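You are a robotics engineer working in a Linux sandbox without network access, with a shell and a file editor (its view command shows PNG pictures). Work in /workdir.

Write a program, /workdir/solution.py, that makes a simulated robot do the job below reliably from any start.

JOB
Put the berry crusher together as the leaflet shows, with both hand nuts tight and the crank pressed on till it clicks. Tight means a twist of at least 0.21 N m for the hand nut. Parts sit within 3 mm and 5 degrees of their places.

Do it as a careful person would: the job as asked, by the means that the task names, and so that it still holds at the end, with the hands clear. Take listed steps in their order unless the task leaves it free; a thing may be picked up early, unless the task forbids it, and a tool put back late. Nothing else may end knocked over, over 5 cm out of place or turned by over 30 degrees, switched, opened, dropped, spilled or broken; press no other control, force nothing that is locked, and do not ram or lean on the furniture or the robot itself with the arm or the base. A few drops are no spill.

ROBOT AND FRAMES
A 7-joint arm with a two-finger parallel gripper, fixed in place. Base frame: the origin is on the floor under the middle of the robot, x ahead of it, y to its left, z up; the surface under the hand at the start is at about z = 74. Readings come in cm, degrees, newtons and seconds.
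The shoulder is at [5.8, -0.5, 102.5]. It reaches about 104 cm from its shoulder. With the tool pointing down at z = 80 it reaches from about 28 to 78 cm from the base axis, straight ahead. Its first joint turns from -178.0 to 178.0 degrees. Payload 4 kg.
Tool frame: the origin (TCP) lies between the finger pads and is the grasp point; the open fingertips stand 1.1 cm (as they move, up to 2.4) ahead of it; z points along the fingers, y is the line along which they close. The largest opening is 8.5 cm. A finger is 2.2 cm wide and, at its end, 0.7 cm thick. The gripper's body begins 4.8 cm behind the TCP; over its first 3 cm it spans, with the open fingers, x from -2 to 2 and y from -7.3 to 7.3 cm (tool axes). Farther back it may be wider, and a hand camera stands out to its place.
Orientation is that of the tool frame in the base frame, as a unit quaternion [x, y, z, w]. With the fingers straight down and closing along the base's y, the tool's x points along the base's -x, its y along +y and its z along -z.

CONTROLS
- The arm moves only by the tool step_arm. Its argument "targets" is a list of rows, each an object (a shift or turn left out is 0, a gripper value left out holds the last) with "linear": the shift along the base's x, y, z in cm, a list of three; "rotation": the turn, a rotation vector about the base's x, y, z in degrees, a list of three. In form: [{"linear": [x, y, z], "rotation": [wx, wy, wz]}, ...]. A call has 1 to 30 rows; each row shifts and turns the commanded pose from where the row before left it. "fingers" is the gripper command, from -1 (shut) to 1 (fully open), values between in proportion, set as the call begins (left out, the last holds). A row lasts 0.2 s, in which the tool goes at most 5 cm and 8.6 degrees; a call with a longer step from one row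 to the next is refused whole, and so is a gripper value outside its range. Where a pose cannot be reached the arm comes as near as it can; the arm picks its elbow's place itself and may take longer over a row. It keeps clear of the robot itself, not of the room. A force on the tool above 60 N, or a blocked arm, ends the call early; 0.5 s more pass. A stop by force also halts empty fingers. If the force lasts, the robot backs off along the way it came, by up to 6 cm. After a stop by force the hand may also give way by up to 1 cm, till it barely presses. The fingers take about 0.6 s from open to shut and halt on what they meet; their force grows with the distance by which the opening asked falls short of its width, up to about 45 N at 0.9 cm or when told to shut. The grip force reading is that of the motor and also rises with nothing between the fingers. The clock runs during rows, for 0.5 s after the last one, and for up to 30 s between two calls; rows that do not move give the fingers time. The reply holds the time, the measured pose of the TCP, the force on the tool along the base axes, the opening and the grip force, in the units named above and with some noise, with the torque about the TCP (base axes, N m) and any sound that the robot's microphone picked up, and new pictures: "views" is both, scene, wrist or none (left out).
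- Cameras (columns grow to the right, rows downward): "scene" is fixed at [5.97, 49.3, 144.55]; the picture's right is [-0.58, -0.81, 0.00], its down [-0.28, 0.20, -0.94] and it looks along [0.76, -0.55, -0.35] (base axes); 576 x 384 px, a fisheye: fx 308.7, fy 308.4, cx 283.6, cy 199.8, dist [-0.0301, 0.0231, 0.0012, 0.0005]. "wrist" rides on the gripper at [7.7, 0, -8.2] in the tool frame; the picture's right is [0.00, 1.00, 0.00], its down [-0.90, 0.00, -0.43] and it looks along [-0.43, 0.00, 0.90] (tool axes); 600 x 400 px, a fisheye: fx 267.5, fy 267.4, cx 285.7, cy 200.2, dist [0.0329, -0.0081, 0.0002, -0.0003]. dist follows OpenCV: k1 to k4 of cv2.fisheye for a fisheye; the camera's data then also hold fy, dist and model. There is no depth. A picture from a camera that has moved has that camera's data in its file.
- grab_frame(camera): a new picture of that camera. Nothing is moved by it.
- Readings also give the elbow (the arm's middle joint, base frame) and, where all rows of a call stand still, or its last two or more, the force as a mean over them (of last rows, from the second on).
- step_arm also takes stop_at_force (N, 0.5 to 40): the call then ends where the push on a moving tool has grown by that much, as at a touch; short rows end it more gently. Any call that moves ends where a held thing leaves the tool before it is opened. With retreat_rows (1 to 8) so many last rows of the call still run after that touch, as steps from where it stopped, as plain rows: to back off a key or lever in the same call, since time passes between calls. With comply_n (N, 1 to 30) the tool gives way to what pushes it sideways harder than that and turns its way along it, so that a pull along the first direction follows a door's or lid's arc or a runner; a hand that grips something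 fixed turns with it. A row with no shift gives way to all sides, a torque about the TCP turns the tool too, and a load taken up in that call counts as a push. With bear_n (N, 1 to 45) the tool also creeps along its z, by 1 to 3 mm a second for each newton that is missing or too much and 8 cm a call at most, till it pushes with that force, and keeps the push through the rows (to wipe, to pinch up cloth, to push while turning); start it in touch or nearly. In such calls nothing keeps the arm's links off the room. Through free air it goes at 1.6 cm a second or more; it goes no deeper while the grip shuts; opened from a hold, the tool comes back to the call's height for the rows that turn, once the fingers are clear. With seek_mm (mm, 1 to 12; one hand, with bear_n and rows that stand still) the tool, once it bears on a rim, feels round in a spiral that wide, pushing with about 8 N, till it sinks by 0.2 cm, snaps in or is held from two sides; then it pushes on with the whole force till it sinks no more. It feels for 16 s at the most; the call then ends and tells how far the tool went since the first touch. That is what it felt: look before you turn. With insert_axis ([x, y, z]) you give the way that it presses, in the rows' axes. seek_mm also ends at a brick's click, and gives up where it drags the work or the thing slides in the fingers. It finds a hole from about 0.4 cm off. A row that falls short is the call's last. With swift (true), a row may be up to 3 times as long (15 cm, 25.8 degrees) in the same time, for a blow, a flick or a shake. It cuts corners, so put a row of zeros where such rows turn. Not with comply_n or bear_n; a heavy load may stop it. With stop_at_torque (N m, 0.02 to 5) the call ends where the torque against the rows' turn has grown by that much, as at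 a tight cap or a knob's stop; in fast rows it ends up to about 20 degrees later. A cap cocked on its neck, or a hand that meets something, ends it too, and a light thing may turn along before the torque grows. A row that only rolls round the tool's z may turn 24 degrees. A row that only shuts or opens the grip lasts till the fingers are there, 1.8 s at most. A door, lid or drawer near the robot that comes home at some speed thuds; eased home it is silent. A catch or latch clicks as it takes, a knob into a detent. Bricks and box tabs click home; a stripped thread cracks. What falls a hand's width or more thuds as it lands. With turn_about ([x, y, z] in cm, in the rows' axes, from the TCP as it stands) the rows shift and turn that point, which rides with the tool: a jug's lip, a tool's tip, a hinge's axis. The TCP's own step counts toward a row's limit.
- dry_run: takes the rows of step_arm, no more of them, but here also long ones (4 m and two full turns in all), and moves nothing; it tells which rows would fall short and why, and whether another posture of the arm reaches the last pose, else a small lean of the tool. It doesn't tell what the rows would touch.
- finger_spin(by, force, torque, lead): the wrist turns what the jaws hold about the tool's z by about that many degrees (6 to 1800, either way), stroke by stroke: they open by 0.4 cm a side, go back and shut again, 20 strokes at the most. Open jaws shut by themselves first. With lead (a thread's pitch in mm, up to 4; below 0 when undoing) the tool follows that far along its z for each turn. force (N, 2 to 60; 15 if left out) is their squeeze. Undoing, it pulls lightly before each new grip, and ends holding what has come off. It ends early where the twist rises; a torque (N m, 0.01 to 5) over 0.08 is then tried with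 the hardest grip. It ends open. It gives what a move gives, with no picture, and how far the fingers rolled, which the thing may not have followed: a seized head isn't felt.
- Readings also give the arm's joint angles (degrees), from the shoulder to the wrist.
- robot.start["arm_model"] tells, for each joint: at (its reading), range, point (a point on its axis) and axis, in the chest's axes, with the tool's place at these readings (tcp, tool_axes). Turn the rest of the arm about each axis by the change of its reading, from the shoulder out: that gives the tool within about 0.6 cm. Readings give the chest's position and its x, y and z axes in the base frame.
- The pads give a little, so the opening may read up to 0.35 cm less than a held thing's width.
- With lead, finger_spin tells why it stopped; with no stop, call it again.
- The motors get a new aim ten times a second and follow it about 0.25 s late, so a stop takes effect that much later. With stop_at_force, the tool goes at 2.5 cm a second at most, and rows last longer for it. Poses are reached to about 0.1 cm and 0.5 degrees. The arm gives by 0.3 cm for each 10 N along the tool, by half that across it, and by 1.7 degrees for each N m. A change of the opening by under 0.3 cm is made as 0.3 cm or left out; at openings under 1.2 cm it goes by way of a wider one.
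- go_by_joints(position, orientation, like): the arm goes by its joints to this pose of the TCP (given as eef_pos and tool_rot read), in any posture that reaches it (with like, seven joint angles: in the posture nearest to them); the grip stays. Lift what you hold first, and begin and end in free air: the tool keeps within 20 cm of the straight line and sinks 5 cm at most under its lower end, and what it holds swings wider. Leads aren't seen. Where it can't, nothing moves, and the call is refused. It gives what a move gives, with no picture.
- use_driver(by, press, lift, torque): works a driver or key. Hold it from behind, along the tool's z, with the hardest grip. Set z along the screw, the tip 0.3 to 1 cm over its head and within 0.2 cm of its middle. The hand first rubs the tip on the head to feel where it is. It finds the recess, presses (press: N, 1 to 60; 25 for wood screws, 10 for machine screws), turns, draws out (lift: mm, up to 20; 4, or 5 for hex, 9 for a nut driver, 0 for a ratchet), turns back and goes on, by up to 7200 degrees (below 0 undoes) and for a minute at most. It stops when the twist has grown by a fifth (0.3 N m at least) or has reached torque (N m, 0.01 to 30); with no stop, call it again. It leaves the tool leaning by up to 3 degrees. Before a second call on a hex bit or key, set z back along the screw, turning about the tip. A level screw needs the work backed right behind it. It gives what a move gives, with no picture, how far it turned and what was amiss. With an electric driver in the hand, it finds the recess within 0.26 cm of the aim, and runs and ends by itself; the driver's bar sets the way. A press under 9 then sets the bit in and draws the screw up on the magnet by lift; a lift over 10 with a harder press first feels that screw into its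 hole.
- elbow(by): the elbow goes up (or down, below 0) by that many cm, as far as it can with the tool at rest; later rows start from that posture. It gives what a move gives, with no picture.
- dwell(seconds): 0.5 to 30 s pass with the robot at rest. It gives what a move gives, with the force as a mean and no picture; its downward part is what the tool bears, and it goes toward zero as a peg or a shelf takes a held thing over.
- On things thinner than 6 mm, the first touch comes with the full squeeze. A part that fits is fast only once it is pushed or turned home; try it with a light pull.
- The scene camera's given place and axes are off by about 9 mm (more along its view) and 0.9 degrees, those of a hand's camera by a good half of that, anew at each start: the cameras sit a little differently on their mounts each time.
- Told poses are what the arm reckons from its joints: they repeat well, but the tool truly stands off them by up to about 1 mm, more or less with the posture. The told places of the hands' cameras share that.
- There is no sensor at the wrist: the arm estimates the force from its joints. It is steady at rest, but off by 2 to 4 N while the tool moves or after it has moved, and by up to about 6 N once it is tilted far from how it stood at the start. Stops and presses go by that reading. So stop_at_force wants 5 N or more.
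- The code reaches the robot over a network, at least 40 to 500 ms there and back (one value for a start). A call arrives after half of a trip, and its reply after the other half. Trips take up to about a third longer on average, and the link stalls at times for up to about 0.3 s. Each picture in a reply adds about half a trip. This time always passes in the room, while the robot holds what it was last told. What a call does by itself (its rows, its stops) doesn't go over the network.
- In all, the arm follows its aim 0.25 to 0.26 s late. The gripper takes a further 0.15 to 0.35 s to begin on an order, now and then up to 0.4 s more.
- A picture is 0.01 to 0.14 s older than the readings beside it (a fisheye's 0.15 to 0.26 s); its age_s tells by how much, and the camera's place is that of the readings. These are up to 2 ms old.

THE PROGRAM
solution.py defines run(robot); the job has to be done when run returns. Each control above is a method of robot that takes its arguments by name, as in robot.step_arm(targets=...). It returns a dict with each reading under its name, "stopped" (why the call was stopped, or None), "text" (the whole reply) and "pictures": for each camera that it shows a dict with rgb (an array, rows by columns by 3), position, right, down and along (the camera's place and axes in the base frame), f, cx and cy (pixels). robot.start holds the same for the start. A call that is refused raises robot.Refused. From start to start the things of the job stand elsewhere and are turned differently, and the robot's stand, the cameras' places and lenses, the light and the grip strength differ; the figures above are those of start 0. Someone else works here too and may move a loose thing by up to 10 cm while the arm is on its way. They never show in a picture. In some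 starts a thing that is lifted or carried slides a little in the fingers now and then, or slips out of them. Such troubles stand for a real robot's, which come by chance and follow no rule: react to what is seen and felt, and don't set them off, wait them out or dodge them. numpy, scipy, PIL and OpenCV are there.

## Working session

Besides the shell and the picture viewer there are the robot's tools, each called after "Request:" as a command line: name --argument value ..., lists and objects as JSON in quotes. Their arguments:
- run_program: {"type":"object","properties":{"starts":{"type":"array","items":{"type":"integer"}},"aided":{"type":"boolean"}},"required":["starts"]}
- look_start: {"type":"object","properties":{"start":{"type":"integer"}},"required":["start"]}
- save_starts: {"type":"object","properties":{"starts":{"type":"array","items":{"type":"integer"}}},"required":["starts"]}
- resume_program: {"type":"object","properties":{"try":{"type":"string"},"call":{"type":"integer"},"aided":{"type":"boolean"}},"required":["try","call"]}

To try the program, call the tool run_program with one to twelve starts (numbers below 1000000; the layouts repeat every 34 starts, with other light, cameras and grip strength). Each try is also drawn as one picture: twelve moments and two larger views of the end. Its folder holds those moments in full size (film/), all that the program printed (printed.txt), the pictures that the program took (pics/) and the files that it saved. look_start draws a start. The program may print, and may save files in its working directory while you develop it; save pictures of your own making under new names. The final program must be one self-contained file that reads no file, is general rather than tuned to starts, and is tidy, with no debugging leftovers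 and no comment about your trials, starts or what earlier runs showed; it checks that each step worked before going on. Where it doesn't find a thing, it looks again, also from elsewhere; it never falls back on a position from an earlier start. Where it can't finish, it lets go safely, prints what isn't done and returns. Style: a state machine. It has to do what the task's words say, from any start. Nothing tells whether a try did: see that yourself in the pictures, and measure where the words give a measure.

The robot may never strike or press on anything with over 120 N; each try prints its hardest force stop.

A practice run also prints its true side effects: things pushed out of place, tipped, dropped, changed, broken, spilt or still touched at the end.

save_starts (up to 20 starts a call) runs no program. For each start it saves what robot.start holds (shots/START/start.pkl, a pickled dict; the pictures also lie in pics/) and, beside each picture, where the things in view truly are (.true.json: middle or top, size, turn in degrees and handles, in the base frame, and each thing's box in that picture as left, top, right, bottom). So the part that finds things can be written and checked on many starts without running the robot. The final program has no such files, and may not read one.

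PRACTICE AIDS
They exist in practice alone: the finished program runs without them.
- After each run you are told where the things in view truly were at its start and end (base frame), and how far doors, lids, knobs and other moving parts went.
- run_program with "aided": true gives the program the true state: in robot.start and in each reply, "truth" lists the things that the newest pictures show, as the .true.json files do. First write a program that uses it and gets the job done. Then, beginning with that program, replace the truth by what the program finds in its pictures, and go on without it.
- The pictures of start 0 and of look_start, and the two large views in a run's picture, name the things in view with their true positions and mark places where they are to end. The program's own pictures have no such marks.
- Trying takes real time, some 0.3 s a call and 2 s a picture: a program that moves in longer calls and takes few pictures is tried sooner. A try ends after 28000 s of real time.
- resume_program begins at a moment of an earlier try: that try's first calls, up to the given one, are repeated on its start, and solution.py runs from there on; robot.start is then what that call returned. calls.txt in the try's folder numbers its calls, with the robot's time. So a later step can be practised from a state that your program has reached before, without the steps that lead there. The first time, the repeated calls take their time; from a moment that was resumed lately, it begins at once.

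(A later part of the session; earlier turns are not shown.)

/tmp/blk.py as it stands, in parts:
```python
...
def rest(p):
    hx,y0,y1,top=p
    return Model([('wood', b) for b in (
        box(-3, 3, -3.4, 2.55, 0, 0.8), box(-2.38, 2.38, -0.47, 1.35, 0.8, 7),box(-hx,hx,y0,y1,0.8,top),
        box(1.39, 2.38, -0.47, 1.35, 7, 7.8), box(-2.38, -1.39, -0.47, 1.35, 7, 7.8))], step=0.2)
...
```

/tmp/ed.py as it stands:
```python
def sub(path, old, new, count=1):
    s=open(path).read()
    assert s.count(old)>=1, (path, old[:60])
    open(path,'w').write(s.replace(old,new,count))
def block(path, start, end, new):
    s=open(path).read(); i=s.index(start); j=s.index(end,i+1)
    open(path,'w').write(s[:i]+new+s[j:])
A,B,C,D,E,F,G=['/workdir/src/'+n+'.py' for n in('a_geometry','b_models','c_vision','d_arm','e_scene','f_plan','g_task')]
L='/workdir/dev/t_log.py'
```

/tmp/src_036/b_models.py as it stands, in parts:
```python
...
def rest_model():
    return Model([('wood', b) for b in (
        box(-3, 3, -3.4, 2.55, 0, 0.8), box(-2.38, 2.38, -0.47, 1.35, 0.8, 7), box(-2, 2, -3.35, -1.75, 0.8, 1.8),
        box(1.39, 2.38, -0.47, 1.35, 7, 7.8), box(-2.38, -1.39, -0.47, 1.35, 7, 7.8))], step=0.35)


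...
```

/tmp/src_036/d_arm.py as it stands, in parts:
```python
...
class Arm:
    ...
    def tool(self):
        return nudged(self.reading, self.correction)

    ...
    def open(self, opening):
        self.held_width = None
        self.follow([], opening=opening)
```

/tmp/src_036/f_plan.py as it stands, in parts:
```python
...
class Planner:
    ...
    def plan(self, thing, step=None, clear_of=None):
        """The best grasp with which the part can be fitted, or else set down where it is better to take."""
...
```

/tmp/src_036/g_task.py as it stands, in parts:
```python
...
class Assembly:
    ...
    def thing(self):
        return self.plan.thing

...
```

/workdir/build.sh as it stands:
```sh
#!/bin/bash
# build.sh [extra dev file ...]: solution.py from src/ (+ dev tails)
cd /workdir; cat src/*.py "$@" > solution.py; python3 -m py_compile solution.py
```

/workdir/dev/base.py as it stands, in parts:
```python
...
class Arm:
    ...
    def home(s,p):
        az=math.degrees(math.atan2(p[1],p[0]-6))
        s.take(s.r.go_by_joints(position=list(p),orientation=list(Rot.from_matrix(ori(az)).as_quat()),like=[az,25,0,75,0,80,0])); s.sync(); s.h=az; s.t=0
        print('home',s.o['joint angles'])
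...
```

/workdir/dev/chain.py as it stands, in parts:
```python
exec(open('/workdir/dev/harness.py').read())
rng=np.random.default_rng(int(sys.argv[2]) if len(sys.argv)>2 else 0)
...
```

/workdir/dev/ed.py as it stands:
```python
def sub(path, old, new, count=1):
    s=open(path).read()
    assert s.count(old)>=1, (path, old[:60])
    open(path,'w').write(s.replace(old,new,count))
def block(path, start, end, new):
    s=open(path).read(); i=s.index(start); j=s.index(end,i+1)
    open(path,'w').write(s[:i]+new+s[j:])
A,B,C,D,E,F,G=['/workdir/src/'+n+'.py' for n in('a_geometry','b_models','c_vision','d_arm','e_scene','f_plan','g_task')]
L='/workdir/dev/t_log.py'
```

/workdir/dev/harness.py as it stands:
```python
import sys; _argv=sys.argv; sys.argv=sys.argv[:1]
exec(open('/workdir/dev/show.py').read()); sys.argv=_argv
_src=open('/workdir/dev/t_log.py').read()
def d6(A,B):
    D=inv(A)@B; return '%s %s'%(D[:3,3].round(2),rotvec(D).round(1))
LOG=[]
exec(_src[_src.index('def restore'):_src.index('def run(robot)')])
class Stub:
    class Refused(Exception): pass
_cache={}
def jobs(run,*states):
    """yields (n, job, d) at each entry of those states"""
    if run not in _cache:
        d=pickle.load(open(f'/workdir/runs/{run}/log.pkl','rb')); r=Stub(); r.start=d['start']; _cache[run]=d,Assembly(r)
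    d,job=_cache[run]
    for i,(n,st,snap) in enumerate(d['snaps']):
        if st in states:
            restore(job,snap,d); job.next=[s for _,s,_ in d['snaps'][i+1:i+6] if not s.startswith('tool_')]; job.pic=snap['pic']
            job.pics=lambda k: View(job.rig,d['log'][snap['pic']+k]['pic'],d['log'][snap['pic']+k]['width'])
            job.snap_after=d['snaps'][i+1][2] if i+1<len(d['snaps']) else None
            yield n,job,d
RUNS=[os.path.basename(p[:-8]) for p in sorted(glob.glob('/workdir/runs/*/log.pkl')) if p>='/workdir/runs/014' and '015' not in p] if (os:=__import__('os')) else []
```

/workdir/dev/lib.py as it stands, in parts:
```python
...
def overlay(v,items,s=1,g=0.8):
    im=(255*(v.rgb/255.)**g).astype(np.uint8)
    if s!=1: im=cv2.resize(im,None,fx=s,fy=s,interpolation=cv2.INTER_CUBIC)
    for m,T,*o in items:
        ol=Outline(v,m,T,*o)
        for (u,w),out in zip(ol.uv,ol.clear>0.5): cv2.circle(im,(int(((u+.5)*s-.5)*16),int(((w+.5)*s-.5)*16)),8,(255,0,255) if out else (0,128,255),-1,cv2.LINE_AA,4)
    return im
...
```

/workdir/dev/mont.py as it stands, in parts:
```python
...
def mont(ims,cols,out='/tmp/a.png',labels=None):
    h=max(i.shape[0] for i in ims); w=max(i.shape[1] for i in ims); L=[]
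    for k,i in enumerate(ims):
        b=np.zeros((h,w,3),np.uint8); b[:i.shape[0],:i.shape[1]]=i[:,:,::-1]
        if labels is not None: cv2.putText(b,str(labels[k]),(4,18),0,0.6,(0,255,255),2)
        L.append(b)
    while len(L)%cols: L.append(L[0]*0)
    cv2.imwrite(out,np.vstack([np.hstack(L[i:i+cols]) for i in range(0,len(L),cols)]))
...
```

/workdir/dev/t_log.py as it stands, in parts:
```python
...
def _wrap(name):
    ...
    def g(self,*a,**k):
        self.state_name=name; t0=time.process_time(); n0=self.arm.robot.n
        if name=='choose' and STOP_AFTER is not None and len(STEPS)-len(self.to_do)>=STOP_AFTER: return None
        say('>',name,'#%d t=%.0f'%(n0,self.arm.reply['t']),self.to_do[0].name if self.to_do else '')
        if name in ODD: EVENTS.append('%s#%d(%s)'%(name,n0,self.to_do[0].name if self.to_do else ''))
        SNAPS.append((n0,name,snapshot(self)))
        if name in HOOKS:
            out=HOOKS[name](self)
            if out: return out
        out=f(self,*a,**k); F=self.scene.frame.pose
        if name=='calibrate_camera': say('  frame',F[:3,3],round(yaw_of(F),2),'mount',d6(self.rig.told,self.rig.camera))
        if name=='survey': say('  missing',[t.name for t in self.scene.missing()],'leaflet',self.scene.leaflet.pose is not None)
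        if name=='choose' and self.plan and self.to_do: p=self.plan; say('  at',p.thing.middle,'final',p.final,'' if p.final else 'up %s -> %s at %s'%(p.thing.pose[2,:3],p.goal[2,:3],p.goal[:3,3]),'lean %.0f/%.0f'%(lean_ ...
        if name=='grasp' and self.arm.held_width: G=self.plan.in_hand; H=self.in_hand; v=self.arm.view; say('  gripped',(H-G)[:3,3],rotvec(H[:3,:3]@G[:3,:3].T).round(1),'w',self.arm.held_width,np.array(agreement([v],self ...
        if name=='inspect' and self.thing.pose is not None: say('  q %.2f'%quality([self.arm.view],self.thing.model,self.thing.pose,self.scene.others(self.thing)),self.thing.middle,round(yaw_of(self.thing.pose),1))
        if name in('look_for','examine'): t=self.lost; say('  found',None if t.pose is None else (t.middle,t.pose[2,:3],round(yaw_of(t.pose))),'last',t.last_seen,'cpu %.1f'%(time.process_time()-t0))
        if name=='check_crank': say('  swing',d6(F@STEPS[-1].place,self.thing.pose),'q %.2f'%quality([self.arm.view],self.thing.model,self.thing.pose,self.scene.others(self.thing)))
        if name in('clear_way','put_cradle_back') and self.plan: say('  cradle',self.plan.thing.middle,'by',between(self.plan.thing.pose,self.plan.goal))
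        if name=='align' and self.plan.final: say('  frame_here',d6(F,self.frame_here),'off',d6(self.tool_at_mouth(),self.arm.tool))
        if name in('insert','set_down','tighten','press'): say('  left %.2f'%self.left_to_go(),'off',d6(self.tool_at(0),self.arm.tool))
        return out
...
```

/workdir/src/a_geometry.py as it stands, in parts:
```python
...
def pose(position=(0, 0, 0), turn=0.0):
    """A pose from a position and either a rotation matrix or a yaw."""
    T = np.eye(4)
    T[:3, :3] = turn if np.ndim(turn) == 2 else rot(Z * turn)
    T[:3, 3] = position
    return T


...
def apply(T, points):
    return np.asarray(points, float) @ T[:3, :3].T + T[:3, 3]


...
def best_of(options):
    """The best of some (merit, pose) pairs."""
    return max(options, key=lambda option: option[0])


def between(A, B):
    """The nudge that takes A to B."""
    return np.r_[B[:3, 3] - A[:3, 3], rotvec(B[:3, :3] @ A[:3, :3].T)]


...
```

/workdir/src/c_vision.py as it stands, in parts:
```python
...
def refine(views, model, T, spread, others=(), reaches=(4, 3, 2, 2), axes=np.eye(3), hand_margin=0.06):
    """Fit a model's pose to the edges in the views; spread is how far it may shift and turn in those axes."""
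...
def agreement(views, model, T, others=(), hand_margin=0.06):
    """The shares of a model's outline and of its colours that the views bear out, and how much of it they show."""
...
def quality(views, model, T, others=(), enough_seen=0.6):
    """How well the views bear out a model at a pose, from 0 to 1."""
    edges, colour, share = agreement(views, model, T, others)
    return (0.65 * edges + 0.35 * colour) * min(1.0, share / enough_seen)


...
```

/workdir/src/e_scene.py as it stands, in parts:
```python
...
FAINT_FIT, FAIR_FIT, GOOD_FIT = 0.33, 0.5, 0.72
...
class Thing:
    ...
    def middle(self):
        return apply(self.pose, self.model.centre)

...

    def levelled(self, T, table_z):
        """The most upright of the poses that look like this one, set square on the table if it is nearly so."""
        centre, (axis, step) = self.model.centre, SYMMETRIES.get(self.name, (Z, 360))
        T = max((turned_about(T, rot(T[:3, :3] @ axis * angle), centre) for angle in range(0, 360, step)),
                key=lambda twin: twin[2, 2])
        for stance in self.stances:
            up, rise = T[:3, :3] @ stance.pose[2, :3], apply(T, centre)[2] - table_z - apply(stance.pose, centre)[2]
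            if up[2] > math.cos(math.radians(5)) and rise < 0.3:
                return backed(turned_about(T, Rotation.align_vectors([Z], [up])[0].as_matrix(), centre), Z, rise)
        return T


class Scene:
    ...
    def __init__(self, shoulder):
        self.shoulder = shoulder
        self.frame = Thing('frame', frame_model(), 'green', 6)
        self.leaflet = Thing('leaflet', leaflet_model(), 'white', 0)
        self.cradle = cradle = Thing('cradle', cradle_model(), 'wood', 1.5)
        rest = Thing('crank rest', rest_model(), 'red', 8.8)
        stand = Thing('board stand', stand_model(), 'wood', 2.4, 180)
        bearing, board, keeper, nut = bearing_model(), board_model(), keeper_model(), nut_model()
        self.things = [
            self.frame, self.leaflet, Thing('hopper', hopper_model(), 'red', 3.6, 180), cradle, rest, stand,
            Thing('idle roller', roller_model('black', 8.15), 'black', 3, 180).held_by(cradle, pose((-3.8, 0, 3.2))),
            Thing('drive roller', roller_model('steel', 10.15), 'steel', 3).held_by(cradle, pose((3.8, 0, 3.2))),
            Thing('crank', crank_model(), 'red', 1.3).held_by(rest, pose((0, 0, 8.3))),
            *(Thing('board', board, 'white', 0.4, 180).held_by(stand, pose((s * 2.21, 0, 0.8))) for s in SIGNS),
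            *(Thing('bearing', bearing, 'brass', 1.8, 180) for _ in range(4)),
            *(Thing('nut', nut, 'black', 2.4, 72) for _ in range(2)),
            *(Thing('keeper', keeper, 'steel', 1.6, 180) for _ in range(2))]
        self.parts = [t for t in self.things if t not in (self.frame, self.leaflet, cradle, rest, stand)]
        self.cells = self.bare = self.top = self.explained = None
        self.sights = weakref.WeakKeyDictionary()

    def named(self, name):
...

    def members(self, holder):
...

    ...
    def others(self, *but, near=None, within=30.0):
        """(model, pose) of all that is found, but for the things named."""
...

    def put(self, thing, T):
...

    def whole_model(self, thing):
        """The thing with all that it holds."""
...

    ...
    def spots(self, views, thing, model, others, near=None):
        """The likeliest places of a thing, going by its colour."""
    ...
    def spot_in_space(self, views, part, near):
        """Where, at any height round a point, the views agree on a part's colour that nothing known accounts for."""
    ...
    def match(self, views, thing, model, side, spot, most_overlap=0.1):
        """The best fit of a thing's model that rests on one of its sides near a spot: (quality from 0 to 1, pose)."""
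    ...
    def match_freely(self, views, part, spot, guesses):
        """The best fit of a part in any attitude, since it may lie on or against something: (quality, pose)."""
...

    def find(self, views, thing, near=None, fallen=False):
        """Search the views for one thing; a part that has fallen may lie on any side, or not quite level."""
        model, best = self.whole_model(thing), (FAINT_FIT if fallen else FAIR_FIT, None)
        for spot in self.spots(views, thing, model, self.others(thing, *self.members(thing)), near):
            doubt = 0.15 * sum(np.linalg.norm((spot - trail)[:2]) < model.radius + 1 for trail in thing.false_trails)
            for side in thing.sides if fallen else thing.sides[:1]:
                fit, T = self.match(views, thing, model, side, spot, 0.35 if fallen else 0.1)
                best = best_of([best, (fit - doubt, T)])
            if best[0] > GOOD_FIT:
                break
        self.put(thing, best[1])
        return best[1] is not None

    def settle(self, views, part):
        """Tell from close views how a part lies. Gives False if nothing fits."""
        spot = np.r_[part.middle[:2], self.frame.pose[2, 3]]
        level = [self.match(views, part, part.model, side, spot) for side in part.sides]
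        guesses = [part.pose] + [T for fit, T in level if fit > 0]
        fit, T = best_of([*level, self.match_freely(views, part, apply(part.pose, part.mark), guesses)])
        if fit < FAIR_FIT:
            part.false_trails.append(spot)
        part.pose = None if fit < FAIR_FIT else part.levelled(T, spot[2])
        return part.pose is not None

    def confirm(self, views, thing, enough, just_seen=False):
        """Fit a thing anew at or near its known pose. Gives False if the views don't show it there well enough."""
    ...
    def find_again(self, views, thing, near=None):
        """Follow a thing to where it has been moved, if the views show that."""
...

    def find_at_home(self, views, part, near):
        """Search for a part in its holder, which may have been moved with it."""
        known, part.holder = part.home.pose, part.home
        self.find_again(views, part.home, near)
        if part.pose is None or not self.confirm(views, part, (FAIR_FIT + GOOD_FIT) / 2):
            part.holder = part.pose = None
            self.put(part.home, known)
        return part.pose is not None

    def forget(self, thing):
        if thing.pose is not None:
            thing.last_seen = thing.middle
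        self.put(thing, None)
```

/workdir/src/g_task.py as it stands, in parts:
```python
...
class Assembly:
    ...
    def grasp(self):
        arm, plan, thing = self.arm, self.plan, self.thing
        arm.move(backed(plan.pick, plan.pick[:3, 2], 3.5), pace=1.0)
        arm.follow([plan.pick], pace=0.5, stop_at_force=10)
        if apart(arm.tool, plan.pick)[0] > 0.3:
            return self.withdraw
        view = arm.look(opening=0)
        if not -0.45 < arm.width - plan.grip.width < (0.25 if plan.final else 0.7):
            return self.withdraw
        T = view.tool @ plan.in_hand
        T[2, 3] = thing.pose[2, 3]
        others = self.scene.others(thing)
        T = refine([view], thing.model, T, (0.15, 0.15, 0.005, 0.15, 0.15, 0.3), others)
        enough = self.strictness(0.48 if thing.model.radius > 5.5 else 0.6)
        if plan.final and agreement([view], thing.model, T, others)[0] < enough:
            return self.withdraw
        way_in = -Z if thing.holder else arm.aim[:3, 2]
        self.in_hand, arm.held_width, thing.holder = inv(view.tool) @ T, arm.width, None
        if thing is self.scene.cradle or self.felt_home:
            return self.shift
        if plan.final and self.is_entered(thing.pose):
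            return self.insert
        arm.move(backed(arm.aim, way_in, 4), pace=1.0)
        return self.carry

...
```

View /tmp/a.png

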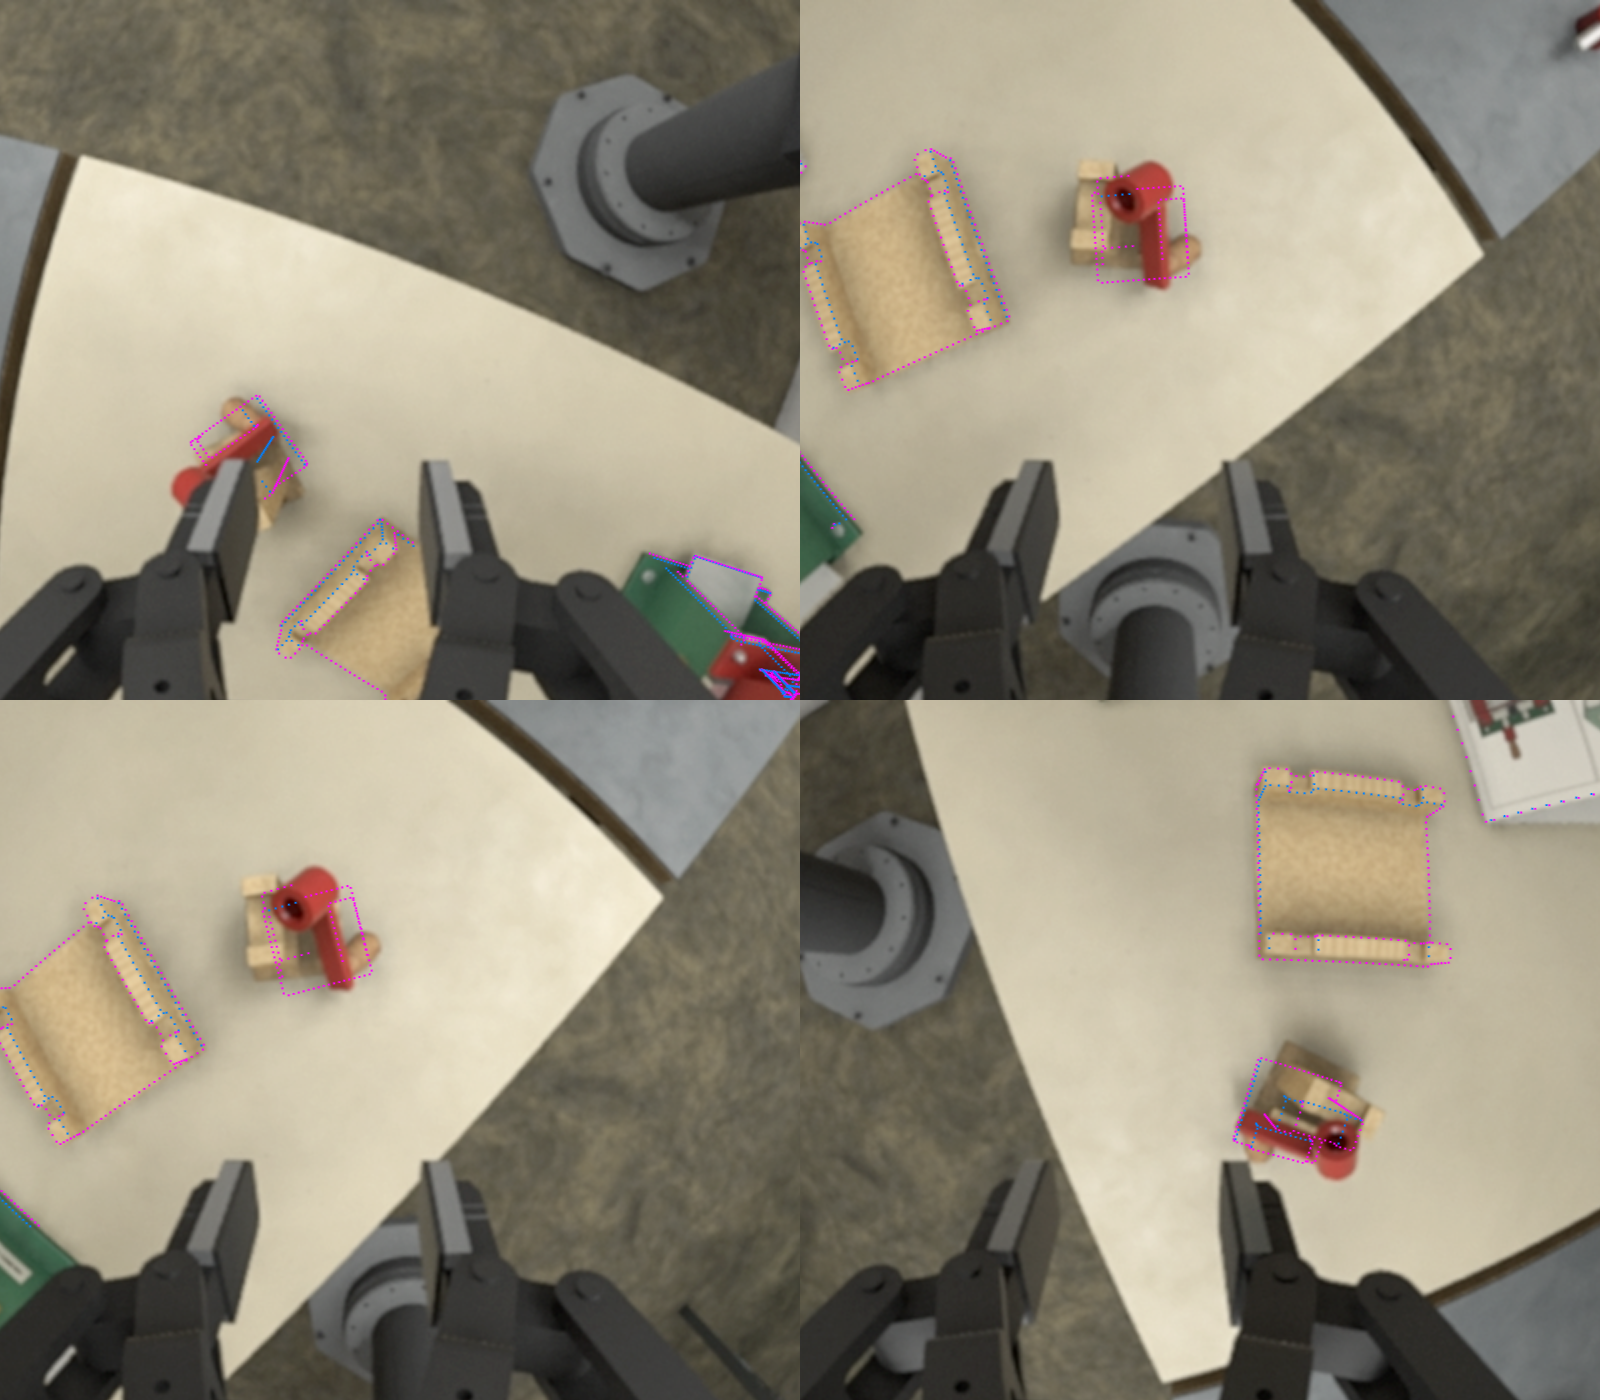

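```bash
cd /workdir && cat > /tmp/t2.py <<'P'
exec(open('/workdir/dev/harness.py').read())
import gc
for run in sys.argv[1:]:
    for n,job,d in jobs(run,'choose'):
        sc=job.scene; rest=sc.named('crank rest')[0]; true=rest.pose.copy(); sc.put(rest,None); sc.put(sc.named('board stand')[0],None)
        for t in sc.parts[4:]: t.pose=None
        out=[]
        for colour,h in (('red',8.8),('wood',1),('wood',4),('wood',6.5)):
            rest.colour,rest.height=colour,h
            s=sc.spots(job.views,rest,sc.whole_model(rest),sc.others(rest)); e=[np.linalg.norm((p-true[:3,3])[:2]) for p in s]
            out.append('%s%.0f: #%d/%d %.1f'%(colour,h,np.argmin(e),len(e),min(e)) if e else 'none')
        print(run,out,flush=True); break
    _cache.clear(); gc.collect()
P
python3 /tmp/t2.py $(ls runs | grep -E "^(030|035|036)")
```

```text
030_start136 ['red9: #1/8 0.2', 'wood1: #0/8 1.4', 'wood4: #0/8 1.0', 'wood6: #0/8 1.9']
030_start139 ['red9: #2/8 0.2', 'wood1: #0/8 0.5', 'wood4: #0/8 1.2', 'wood6: #0/8 2.3']
030_start143 ['red9: #2/7 0.6', 'wood1: #0/8 1.0', 'wood4: #0/8 0.6', 'wood6: #0/8 1.7']
030_start144 ['red9: #3/8 0.3', 'wood1: #0/8 0.8', 'wood4: #0/8 0.4', 'wood6: #0/8 1.5']
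030_start148 ['red9: #1/7 0.7', 'wood1: #0/8 0.2', 'wood4: #0/8 1.8', 'wood6: #0/8 2.9']
030_start150 ['red9: #2/8 0.2', 'wood1: #0/8 0.9', 'wood4: #0/8 1.6', 'wood6: #0/8 2.6']
030_start152 ['red9: #3/8 0.4', 'wood1: #0/8 1.2', 'wood4: #0/8 0.7', 'wood6: #0/8 2.1']
030_start154 ['red9: #2/8 0.5', 'wood1: #0/8 0.5', 'wood4: #0/8 1.5', 'wood6: #0/8 2.6']
035_start155 ['red9: #3/8 0.5', 'wood1: #0/8 0.6', 'wood4: #0/8 1.2', 'wood6: #0/8 2.3']
035_start156 ['red9: #2/8 0.1', 'wood1: #0/8 0.9', 'wood4: #0/8 1.0', 'wood6: #0/8 1.8']
035_start157 ['red9: #2/7 0.3', 'wood1: #0/8 1.4', 'wood4: #0/8 0.8', 'wood6: #0/8 1.7']
035_start158 ['red9: #2/8 0.2', 'wood1: #0/8 0.5', 'wood4: #0/8 1.1', 'wood6: #0/8 2.2']
035_start159 ['red9: #1/8 0.3', 'wood1: #0/8 1.4', 'wood4: #0/8 1.0', 'wood6: #0/8 2.1']
035_start160 ['red9: #3/8 0.6', 'wood1: #0/8 0.6', 'wood4: #0/8 1.3', 'wood6: #0/8 2.0']
035_start161 ['red9: #1/8 0.6', 'wood1: #0/8 0.4', 'wood4: #0/8 1.2', 'wood6: #0/8 2.4']
035_start162 ['red9: #3/6 0.2', 'wood1: #0/8 1.0', 'wood4: #0/8 1.2', 'wood6: #0/8 2.7']
036_start170 ['red9: #1/8 0.4', 'wood1: #0/8 1.4', 'wood4: #0/8 0.9', 'wood6: #0/8 2.2']
036_start171 ['red9: #1/8 0.2', 'wood1: #0/8 0.5', 'wood4: #0/8 1.5', 'wood6: #0/8 2.6']
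036_start172 ['red9: #1/8 0.3', 'wood1: #0/8 1.8', 'wood4: #0/8 0.4', 'wood6: #0/8 1.1']
036_start173 ['red9: #1/8 0.3', 'wood1: #0/8 0.5', 'wood4: #0/8 1.2', 'wood6: #0/8 2.3']
036_start174 ['red9: #1/7 0.5', 'wood1: #0/8 0.7', 'wood4: #0/8 1.0', 'wood6: #0/8 1.9']
036_start179 ['red9: #2/8 0.5', 'wood1: #0/8 0.7', 'wood4: #0/8 0.9', 'wood6: #0/8 1.9']
036_start187 ['red9: #2/8 0.7', 'wood1: #0/8 0.4', 'wood4: #0/8 1.7', 'wood6: #0/8 2.8']
036_start188 ['red9: #2/8 0.4', 'wood1: #0/8 0.1', 'wood4: #0/8 1.5', 'wood6: #0/8 2.6']
```

```bash
cd /workdir && python3 - <<'P'
exec(open('/workdir/dev/ed.py').read())
sub(E,"rest_model(), 'red', 8.8)","rest_model(), 'wood', 2.5)")
block(E,"    def find_at_home(","    def forget(",'''    def find_at_home(self, views, part, near):
        """Search for a part in its holder, which may have been moved with it, or pushed as the part fell."""
        home, known, part.holder = part.home, part.home.pose, part.home
        self.find_again(views, home, near)
        if part.pose is None or not self.confirm(views, part, (FAIR_FIT + GOOD_FIT) / 2):
            part.holder = part.pose = None
            self.put(home, known)
            if known is not None and not self.confirm(views, home, GOOD_FIT):
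                self.find_again(views, home, known[:3, 3])
        return part.pose is not None

''')
P
./build.sh dev/t_log.py; cat > /tmp/t1.py <<'P'
exec(open('/workdir/dev/harness.py').read())
run=sys.argv[1]; want=[int(a) for a in sys.argv[2:]]; ims=[]
for n,job,d in jobs(run,'look_for'):
    if n not in want: continue
    sc=job.scene; t=job.lost; views=[job.pics(1),job.pics(2)]; sc.named('crank rest')[0].colour='wood'; sc.named('crank rest')[0].height=2.5
    if t.home:
        k=t.home.pose; print('home',sc.find_at_home(views,t,t.last_seen),between(k,t.home.pose).round(1),quality(views,t.home.model,t.home.pose,sc.others(t.home)))
    t0=time.time(); ok=sc.find(views,t,t.last_seen,fallen=True); 
    print(n,'level',ok and (t.middle,quality(views,t.model,t.pose,sc.others(t))),time.time()-t0); t.pose=None
    t0=time.time(); s=sc.spot_in_space(views,t,t.last_seen); print(' spot',s,time.time()-t0)
    if s is None: continue
    fit,T=sc.match_freely(views,t,s,[]); print(' free',fit,None if T is None else (apply(T,t.model.centre),T[2,:3]),time.time()-t0)
    ims+=[overlay(v,sc.others(t)+([(t.model,T)] if T is not None else []),2)[:700,200:1000] for v in views]
mont(ims,2)
P
python3 /tmp/t1.py 036_start174 300 321 323 327 339
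```

```text
home False [ 1.5  0.5  0.  -0.   0.  -9.6] 0.6591759351166979
300 level False 2.111637830734253
 spot [ 56.208 -48.541  76.958] 0.023360490798950195
 free 0.9604569980568644 (array([ 57.435, -49.895,  78.062]), array([-0.483,  0.692,  0.536])) 6.36691689491272
home False [ 1.5  0.4  0.  -0.   0.  -8.3] 0.6606571915531564
321 level False 1.5000309944152832
 spot [ 59.208 -50.041  79.958] 0.018462419509887695
 free 0.9489612322770393 (array([ 57.406, -49.92 ,  78.21 ]), array([-0.477,  0.698,  0.534])) 5.459906816482544
home False [ 1.5  0.4  0.  -0.   0.  -9.5] 0.6390518284009614
323 level False 1.321357250213623
 spot [ 56.208 -48.541  77.458] 0.017459630966186523
 free 0.952609482262867 (array([ 57.407, -49.9  ,  78.182]), array([-0.481,  0.692,  0.538])) 5.168450117111206
home False [  1.5   0.4   0.   -0.    0.  -10. ] 0.6801655933210452
327 level False 1.3896715641021729
 spot [ 59.208 -50.041  79.458] 0.015549421310424805
 free 0.9497216853323297 (array([ 57.39 , -49.959,  78.14 ]), array([-0.482,  0.696,  0.532])) 4.978773593902588
home False [ 1.5  0.4  0.  -0.   0.  -9.4] 0.6571805994159297
339 level False 1.2990312576293945
 spot [ 56.208 -48.541  77.458] 0.015514135360717773
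 free 0.9583349575785371 (array([ 57.416, -49.921,  78.111]), array([-0.482,  0.692,  0.538])) 5.121239900588989
```

```bash
cd /workdir && cat > /tmp/t3.py <<'P'
exec(open('/workdir/dev/harness.py').read())
import gc
for run in sys.argv[1:]:
    for n,job,d in jobs(run,'grasp'):
        t=job.thing
        if t.name!='crank' or not job.plan.final: continue
        view=job.pics(1); plan=job.plan; others=job.scene.others(t)
        T=view.tool@plan.in_hand; T[2,3]=t.pose[2,3]; T0=T
        A=refine([view],t.model,T,(0.15,0.15,0.005,0.15,0.15,0.3),others)
        B=refine([view],t.model,T,(0.15,0.15,0.005,0.15,4,0.3),others,reaches=(6,4,3,2,2),axes=T[:3,:3])
        print(run,n,'%.2f -> %.2f'%(agreement([view],t.model,A,others)[0],agreement([view],t.model,B,others)[0]),d6(T0,A),d6(T0,B),flush=True)
    _cache.clear(); gc.collect()
P
python3 /tmp/t3.py $(ls runs | grep -E "^(030|035|036)")
```

```text
030_start136 178 0.89 -> 0.90 [0.01 0.03 0.  ] [-0.  -0.   0.2] [-0.    0.03  0.  ] [-0.  -0.3  0.1]
030_start139 181 0.93 -> 0.95 [0.01 0.05 0.  ] [-0.1  0.  -0.1] [0.01 0.04 0.  ] [-0.1  0.3  0. ]
030_start143 260 0.96 -> 0.96 [0.01 0.05 0.  ] [-0.1 -0.   0.1] [-0.    0.05  0.  ] [-0.1 -0.3  0. ]
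030_start144 192 0.94 -> 0.95 [0.02 0.08 0.  ] [-0.1 -0.   0. ] [0.02 0.08 0.  ] [-0.1 -0.1 -0. ]
030_start148 349 0.84 -> 0.87 [0.05 0.06 0.  ] [-0.  -0.1  0.1] [0.02 0.03 0.  ] [-0.  -0.7 -0. ]
030_start150 193 0.80 -> 0.79 [-0.    0.06  0.  ] [-0.  0.  0.] [0.   0.06 0.  ] [-0.  0.  0.]
030_start150 209 0.28 -> 0.29 [0.01 0.1  0.  ] [ 0.  0. -0.] [0.02 0.09 0.  ] [0. 1. 0.]
030_start150 219 0.27 -> 0.28 [0.01 0.11 0.  ] [ 0.   0.  -0.1] [0.01 0.11 0.  ] [ 0.   0.4 -0. ]
030_start150 234 0.26 -> 0.32 [-0.    0.05  0.  ] [-0.  0.  0.] [-0.01  0.06  0.  ] [0.  2.1 0. ]
030_start150 243 0.27 -> 0.27 [0.01 0.05 0.  ] [ 0.  0. -0.] [0.01 0.04 0.  ] [ 0.   0.6 -0. ]
030_start150 255 0.30 -> 0.28 [-0.01  0.08  0.  ] [ 0.  0. -0.] [0.01 0.06 0.  ] [ 0.   1.6 -0. ]
030_start150 273 0.29 -> 0.28 [-0.    0.06  0.  ] [ 0.  0. -0.] [0.01 0.05 0.  ] [ 0.   1.6 -0. ]
030_start150 283 0.26 -> 0.29 [0.01 0.05 0.  ] [ 0.  0. -0.] [0.02 0.04 0.  ] [ 0.   2.3 -0. ]
030_start150 292 0.27 -> 0.29 [ 0.01 -0.09  0.  ] [0. 0. 0.] [ 0.   -0.08  0.  ] [ 0.  -1.1  0. ]
030_start150 302 0.34 -> 0.35 [ 0.02 -0.07  0.  ] [ 0. -0.  0.] [ 0.02 -0.07  0.  ] [ 0.  -0.4 -0. ]
030_start150 316 0.35 -> 0.33 [ 0.   -0.02  0.  ] [ 0. -0.  0.] [ 0.   -0.02  0.  ] [0.  0.6 0. ]
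030_start150 325 0.30 -> 0.35 [-0.01 -0.26  0.  ] [ 0. -0.  0.] [-0.   -0.26 -0.  ] [ 0.  -2.8  0.1]
030_start152 223 0.97 -> 0.96 [0.   0.01 0.  ] [-0.1  0.   0. ] [0.   0.02 0.  ] [-0.1  0.   0. ]
030_start154 211 0.82 -> 0.96 [-0.03  0.15  0.  ] [-0.   0.1 -0.2] [0.01 0.14 0.  ] [-0.  1. -0.]
035_start155 343 0.61 -> 0.89 [-0.06 -0.05 -0.  ] [-0.   0.1 -0.3] [ 0.01 -0.05  0.  ] [-0.1  1.6  0. ]
035_start156 184 0.89 -> 0.91 [-0.    0.06  0.  ] [-0. -0.  0.] [-0.    0.06  0.  ] [-0. -0.  0.]
035_start157 218 0.75 -> 0.78 [ 0.02 -0.07  0.  ] [-0.  -0.1  0.1] [ 0.   -0.07  0.  ] [-0.  -0.5 -0. ]
035_start158 181 0.64 -> 0.75 [-0.05  0.05 -0.  ] [ 0.   0.1 -0.1] [ 0.01 -0.01  0.  ] [-0.   1.4  0. ]
035_start159 208 0.93 -> 0.96 [-0.01  0.06  0.  ] [-0.1  0.1 -0.1] [0.01 0.06 0.  ] [-0.1  0.5 -0. ]
035_start160 205 0.97 -> 0.98 [-0.01  0.02  0.  ] [-0.1  0.  -0. ] [-0.    0.02  0.  ] [-0.1  0.2 -0. ]
035_start162 305 0.92 -> 0.94 [-0.01  0.04  0.  ] [-0.1  0.  -0.1] [0.   0.03 0.  ] [-0.1  0.3  0. ]
036_start170 226 0.95 -> 0.95 [-0.02  0.02  0.  ] [-0.   0.1 -0.2] [-0.01  0.02  0.  ] [0.  0.7 0. ]
036_start171 245 0.97 -> 0.98 [0.01 0.05 0.  ] [-0.1  0.  -0.1] [0.01 0.05 0.  ] [-0.1  0.2  0. ]
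036_start172 225 0.95 -> 0.96 [-0.   -0.03  0.  ] [-0.1  0.  -0. ] [-0.   -0.03  0.  ] [-0.1  0.1  0. ]
036_start173 214 0.90 -> 0.92 [0.01 0.03 0.  ] [-0.  -0.1  0.2] [-0.01  0.03  0.  ] [-0.  -0.6  0. ]
036_start174 263 0.49 -> 0.60 [0.19 0.08 0.  ] [ 0.  -0.   0.1] [0.09 0.12 0.  ] [ 0.  -1.8 -0.1]
036_start174 279 0.41 -> 0.95 [ 0.1   0.09 -0.01] [-0.  -0.1  0. ] [0.   0.09 0.  ] [-0.  -2.4  0.1]
036_start174 294 0.96 -> 0.96 [-0.01 -0.02  0.  ] [-0.  0. -0.] [ 0.   -0.02  0.  ] [-0.1  0.3  0.1]
036_start179 230 0.81 -> 0.79 [ 0.   -0.03  0.  ] [-0.  0. -0.] [ 0.01 -0.03  0.  ] [-0.   0.2  0. ]
036_start187 253 0.98 -> 0.98 [-0.02 -0.06  0.  ] [-0.1  0.1 -0.2] [-0.   -0.06  0.  ] [-0.1  0.4 -0.1]
036_start188 316 0.84 -> 0.90 [-0.02  0.03  0.  ] [-0.   0.1 -0.1] [0.02 0.03 0.  ] [-0.   0.8  0. ]
```

```bash
cd /workdir && python3 - <<'P'
exec(open('/workdir/dev/ed.py').read())
sub(G,"""        T = view.tool @ plan.in_hand
        T[2, 3] = thing.pose[2, 3]
        others = self.scene.others(thing)
""","""        T, others = view.tool @ plan.in_hand, self.scene.others(thing)
        T[2, 3] = thing.pose[2, 3]
        if thing.name == 'crank':
            swung = refine([view], thing.model, T, (0.1, 0.1, 0.005, 0.1, 4, 0.1), others, (6, 4, 3, 2, 2), T[:3, :3])
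            T[:3, :3] = swung[:3, :3]
""")
block(E,"    def find(self","    def settle(",'''    def find(self, views, thing, near=None, fallen=False):
        """Search the views for one thing; a part that has fallen may lie on any side, and on or against another."""
        model, best = self.whole_model(thing), (FAINT_FIT if fallen else FAIR_FIT, None)
        for spot in self.spots(views, thing, model, self.others(thing, *self.members(thing)), near):
            for side in thing.sides if fallen else thing.sides[:1]:
                fit, T = self.match(views, thing, model, side, spot, 0.35 if fallen else 0.1)
                best = best_of([best, (fit - thing.doubt_at(spot), T)])
            if best[0] > GOOD_FIT:
                break
        spot = self.spot_in_space(views, thing, near) if fallen and near is not None and best[0] < GOOD_FIT else None
        if spot is not None:
            fit, T = self.match_freely(views, thing, spot, [])
            best = best_of([best, (fit - 0.1 - thing.doubt_at(spot), T)])
        self.put(thing, best[1])
        return best[1] is not None

''')
sub(E,"""    def levelled(self""",'''    def doubt_at(self, spot):
        """Grows with each time that a closer look there has shown nothing."""
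        return 0.15 * sum(np.linalg.norm(spot - trail) < self.model.radius + 2 for trail in self.false_trails)

    def levelled(self''')
sub(E,"part.false_trails.append(spot)","part.false_trails.append(part.middle)")
P
./build.sh dev/t_log.py; cat > /tmp/t4.py <<'P'
exec(open('/workdir/dev/harness.py').read())
import gc
for run in sys.argv[1:]:
    for n,job,d in jobs(run,'look_for'):
        sc=job.scene; t=job.lost; r=sc.named('crank rest')[0]; r.colour='wood'; r.height=2.5
        att=job.tries[len(job.to_do),f'finding the {t.name}']+1
        if att%4==0 or t.last_seen is None or att>7: continue
        views=[job.pics(1),job.pics(2)]; t0=time.time()
        fin=[s for m,st,s in d['snaps'] if m>n and st=='choose']; i=sc.things.index(t); truth=fin[0]['things'][i][0]['pose'] if fin else None
        old=job.snap_after['things'][i][0]['pose']
        err=lambda T: None if T is None else -1 if truth is None else round(float(np.linalg.norm(apply(T,t.model.centre)-apply(truth,t.model.centre))),1)
        home=bool(t.home and sc.find_at_home(views,t,t.last_seen))
        if not home: sc.find(views,t,t.last_seen,fallen=True)
        print(run,n,t.name,'home'*home,'old',err(old),'new',err(t.pose),'' if t.pose is None else 'z %.1f q %.2f'%(t.middle[2]-74,quality(views,t.model,t.pose,sc.others(t))),'%.0fs'%(time.time()-t0),flush=True)
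    _cache.clear(); gc.collect()
P
timeout 570 python3 /tmp/t4.py $(ls runs | grep -E "^(035|036)")
```

```text
035_start155 67 bearing  old 0.1 new 0.1 z 1.7 q 0.70 5s
035_start155 96 bearing  old 0.0 new 0.2 z 1.7 q 0.72 11s
035_start155 119 bearing  old 0.0 new 0.0 z 1.0 q 0.73 17s
035_start155 289 nut  old 0.1 new 0.1 z 1.2 q 0.78 1s
035_start157 47 bearing  old 0.0 new 0.0 z 1.0 q 0.78 1s
035_start159 21 bearing  old 0.1 new 0.1 z 1.7 q 0.80 1s
035_start160 34 bearing  old 0.1 new 0.1 z 1.7 q 0.65 2s
035_start161 24 bearing  old 0.0 new 0.0 z 1.0 q 0.82 2s
035_start161 51 bearing  old 0.1 new 0.1 z 1.7 q 0.70 12s
035_start161 117 bearing  old None new None  0s
035_start161 119 bearing  old None new None  0s
035_start161 122 bearing  old None new None  0s
035_start161 169 board  old 0.5 new 0.5 z 0.3 q 0.98 2s
035_start161 198 board  old 0.5 new 0.5 z 0.3 q 0.97 3s
035_start161 212 board  old 0.1 new 0.1 z 0.3 q 0.96 4s
035_start161 244 board  old 0.0 new 0.0 z 5.2 q 0.80 2s
035_start161 341 nut  old -1 new None  12s
035_start161 347 nut  old None new -1 z 14.4 q 0.54 8s
035_start161 349 nut  old None new -1 z 14.9 q 0.51 7s
035_start161 366 nut  old None new -1 z 14.6 q 0.52 8s
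035_start161 370 nut  old None new -1 z 14.9 q 0.52 7s
035_start161 374 nut  old None new None  11s
035_start162 35 bearing  old 0.1 new 0.1 z 1.5 q 0.74 2s
035_start162 49 bearing  old 0.1 new 0.1 z 1.7 q 0.76 2s
035_start162 97 bearing  old None new None  0s
035_start162 99 bearing  old 0.0 new 0.0 z 1.7 q 0.83 2s
035_start162 109 bearing  old 0.0 new 0.0 z 1.7 q 0.73 13s
036_start170 113 keeper  old 0.1 new 0.1 z 0.9 q 0.96 1s
036_start171 114 keeper  old 0.0 new 0.0 z 1.0 q 0.88 1s
036_start173 56 bearing  old 0.1 new 0.1 z 1.7 q 0.76 1s
036_start173 167 nut  old 0.2 new 0.2 z 1.3 q 0.89 1s
036_start174 23 bearing  old 0.0 new 0.0 z 1.7 q 0.69 9s
036_start174 47 bearing  old 0.1 new 0.1 z 1.5 q 0.59 10s
036_start174 100 bearing  old 0.1 new 0.1 z 1.6 q 0.62 12s
036_start174 111 bearing  old 0.1 new 0.1 z 1.6 q 0.65 8s
036_start174 268 crank home old 0.2 new 0.2 z 5.5 q 0.85 1s
036_start174 284 crank home old 0.2 new 0.2 z 5.5 q 0.81 1s
036_start174 300 crank  old -1 new -1 z 4.1 q 0.96 14s
036_start174 321 crank  old None new -1 z 4.2 q 0.95 11s
036_start174 323 crank  old None new -1 z 4.2 q 0.95 10s
036_start174 327 crank  old None new -1 z 4.1 q 0.95 9s
036_start179 47 bearing  old 0.1 new 0.1 z 1.7 q 0.77 1s
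036_start179 144 keeper  old 0.1 new 0.1 z 0.9 q 0.95 1s
036_start187 113 keeper  old 0.1 new 0.1 z 0.9 q 0.96 1s
036_start187 127 keeper  old 0.0 new 0.0 z 0.9 q 0.90 1s
036_start188 59 bearing  old 0.1 new 0.1 z 1.7 q 0.67 8s
036_start188 163 keeper  old 21.2 new None  6s
036_start188 168 keeper  old None new 27.9 z 10.8 q 0.63 6s
036_start188 170 keeper  old None new 0.1 z 0.9 q 0.92 5s
036_start188 226 keeper  old 0.0 new 0.0 z 1.0 q 0.99 1s
036_start188 271 nut  old 0.1 new 0.1 z 1.3 q 0.91 1s
```

```bash
cd /workdir && dev/lg 036_start188 160 190 | cut -c1-200; cat > /tmp/t5.py <<'P'
exec(open('/workdir/dev/harness.py').read())
run=sys.argv[1]; want=[int(a) for a in sys.argv[2:]]; ims=[]
for n,job,d in jobs(run,'look_for'):
    if n not in want: continue
    sc=job.scene; t=job.lost; views=[job.pics(1),job.pics(2)]
    sc.find(views,t,t.last_seen,fallen=True)
    ims+=[overlay(v,[(t.model,t.pose)] if t.pose is not None else [],1.5) for v in views]
mont(ims,2)
P
python3 /tmp/t5.py 036_start188 163 168 170
```

```text
 #160 {fingers: -1.0} 1 z 77.51 F [0.74, 0.95, 1.98] Tz -0.06 w 1.8 g 37.7 |
 gripped [-0.07 -0.02 0.01] [-0. 0. 0.] w 1.8 [0.99 0.95 0.81]
 #162 {views: wrist} 18 z 96.15 F [1.6, 0.3, 0.7] Tz -0.11 w 0.0 g 27.4 | stopped in row 7: the held thing left the too heard: thud
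> dropped #162 t=470 keeper
> look_for #163 t=472 keeper
 found (array([ 50.91, -30.95, 74.95]), array([-0., -0., 1.]), 2) last [ 57.39 -23.67 93.61] cpu 0.9
> examine #165 t=481 keeper
 found None last [ 57.39 -23.67 93.61] cpu 11.5
> look_for #168 t=501 keeper
 found None last [ 57.39 -23.67 93.61] cpu 0.4
> look_for #170 t=523 keeper
 found None last [ 57.39 -23.67 93.61] cpu 1.4
> look_for #175 t=541 keeper
 found (array([ 70.08, -39.86, 74.94]), array([ 0., -0., -1.]), -49) last [ 57.39 -23.67 93.61] cpu 2.4
> examine #185 t=569 keeper
 found (array([ 70.14, -39.93, 74.97]), array([ 0., 0., -1.]), 131) last [ 57.39 -23.67 93.61] cpu 7.2
```

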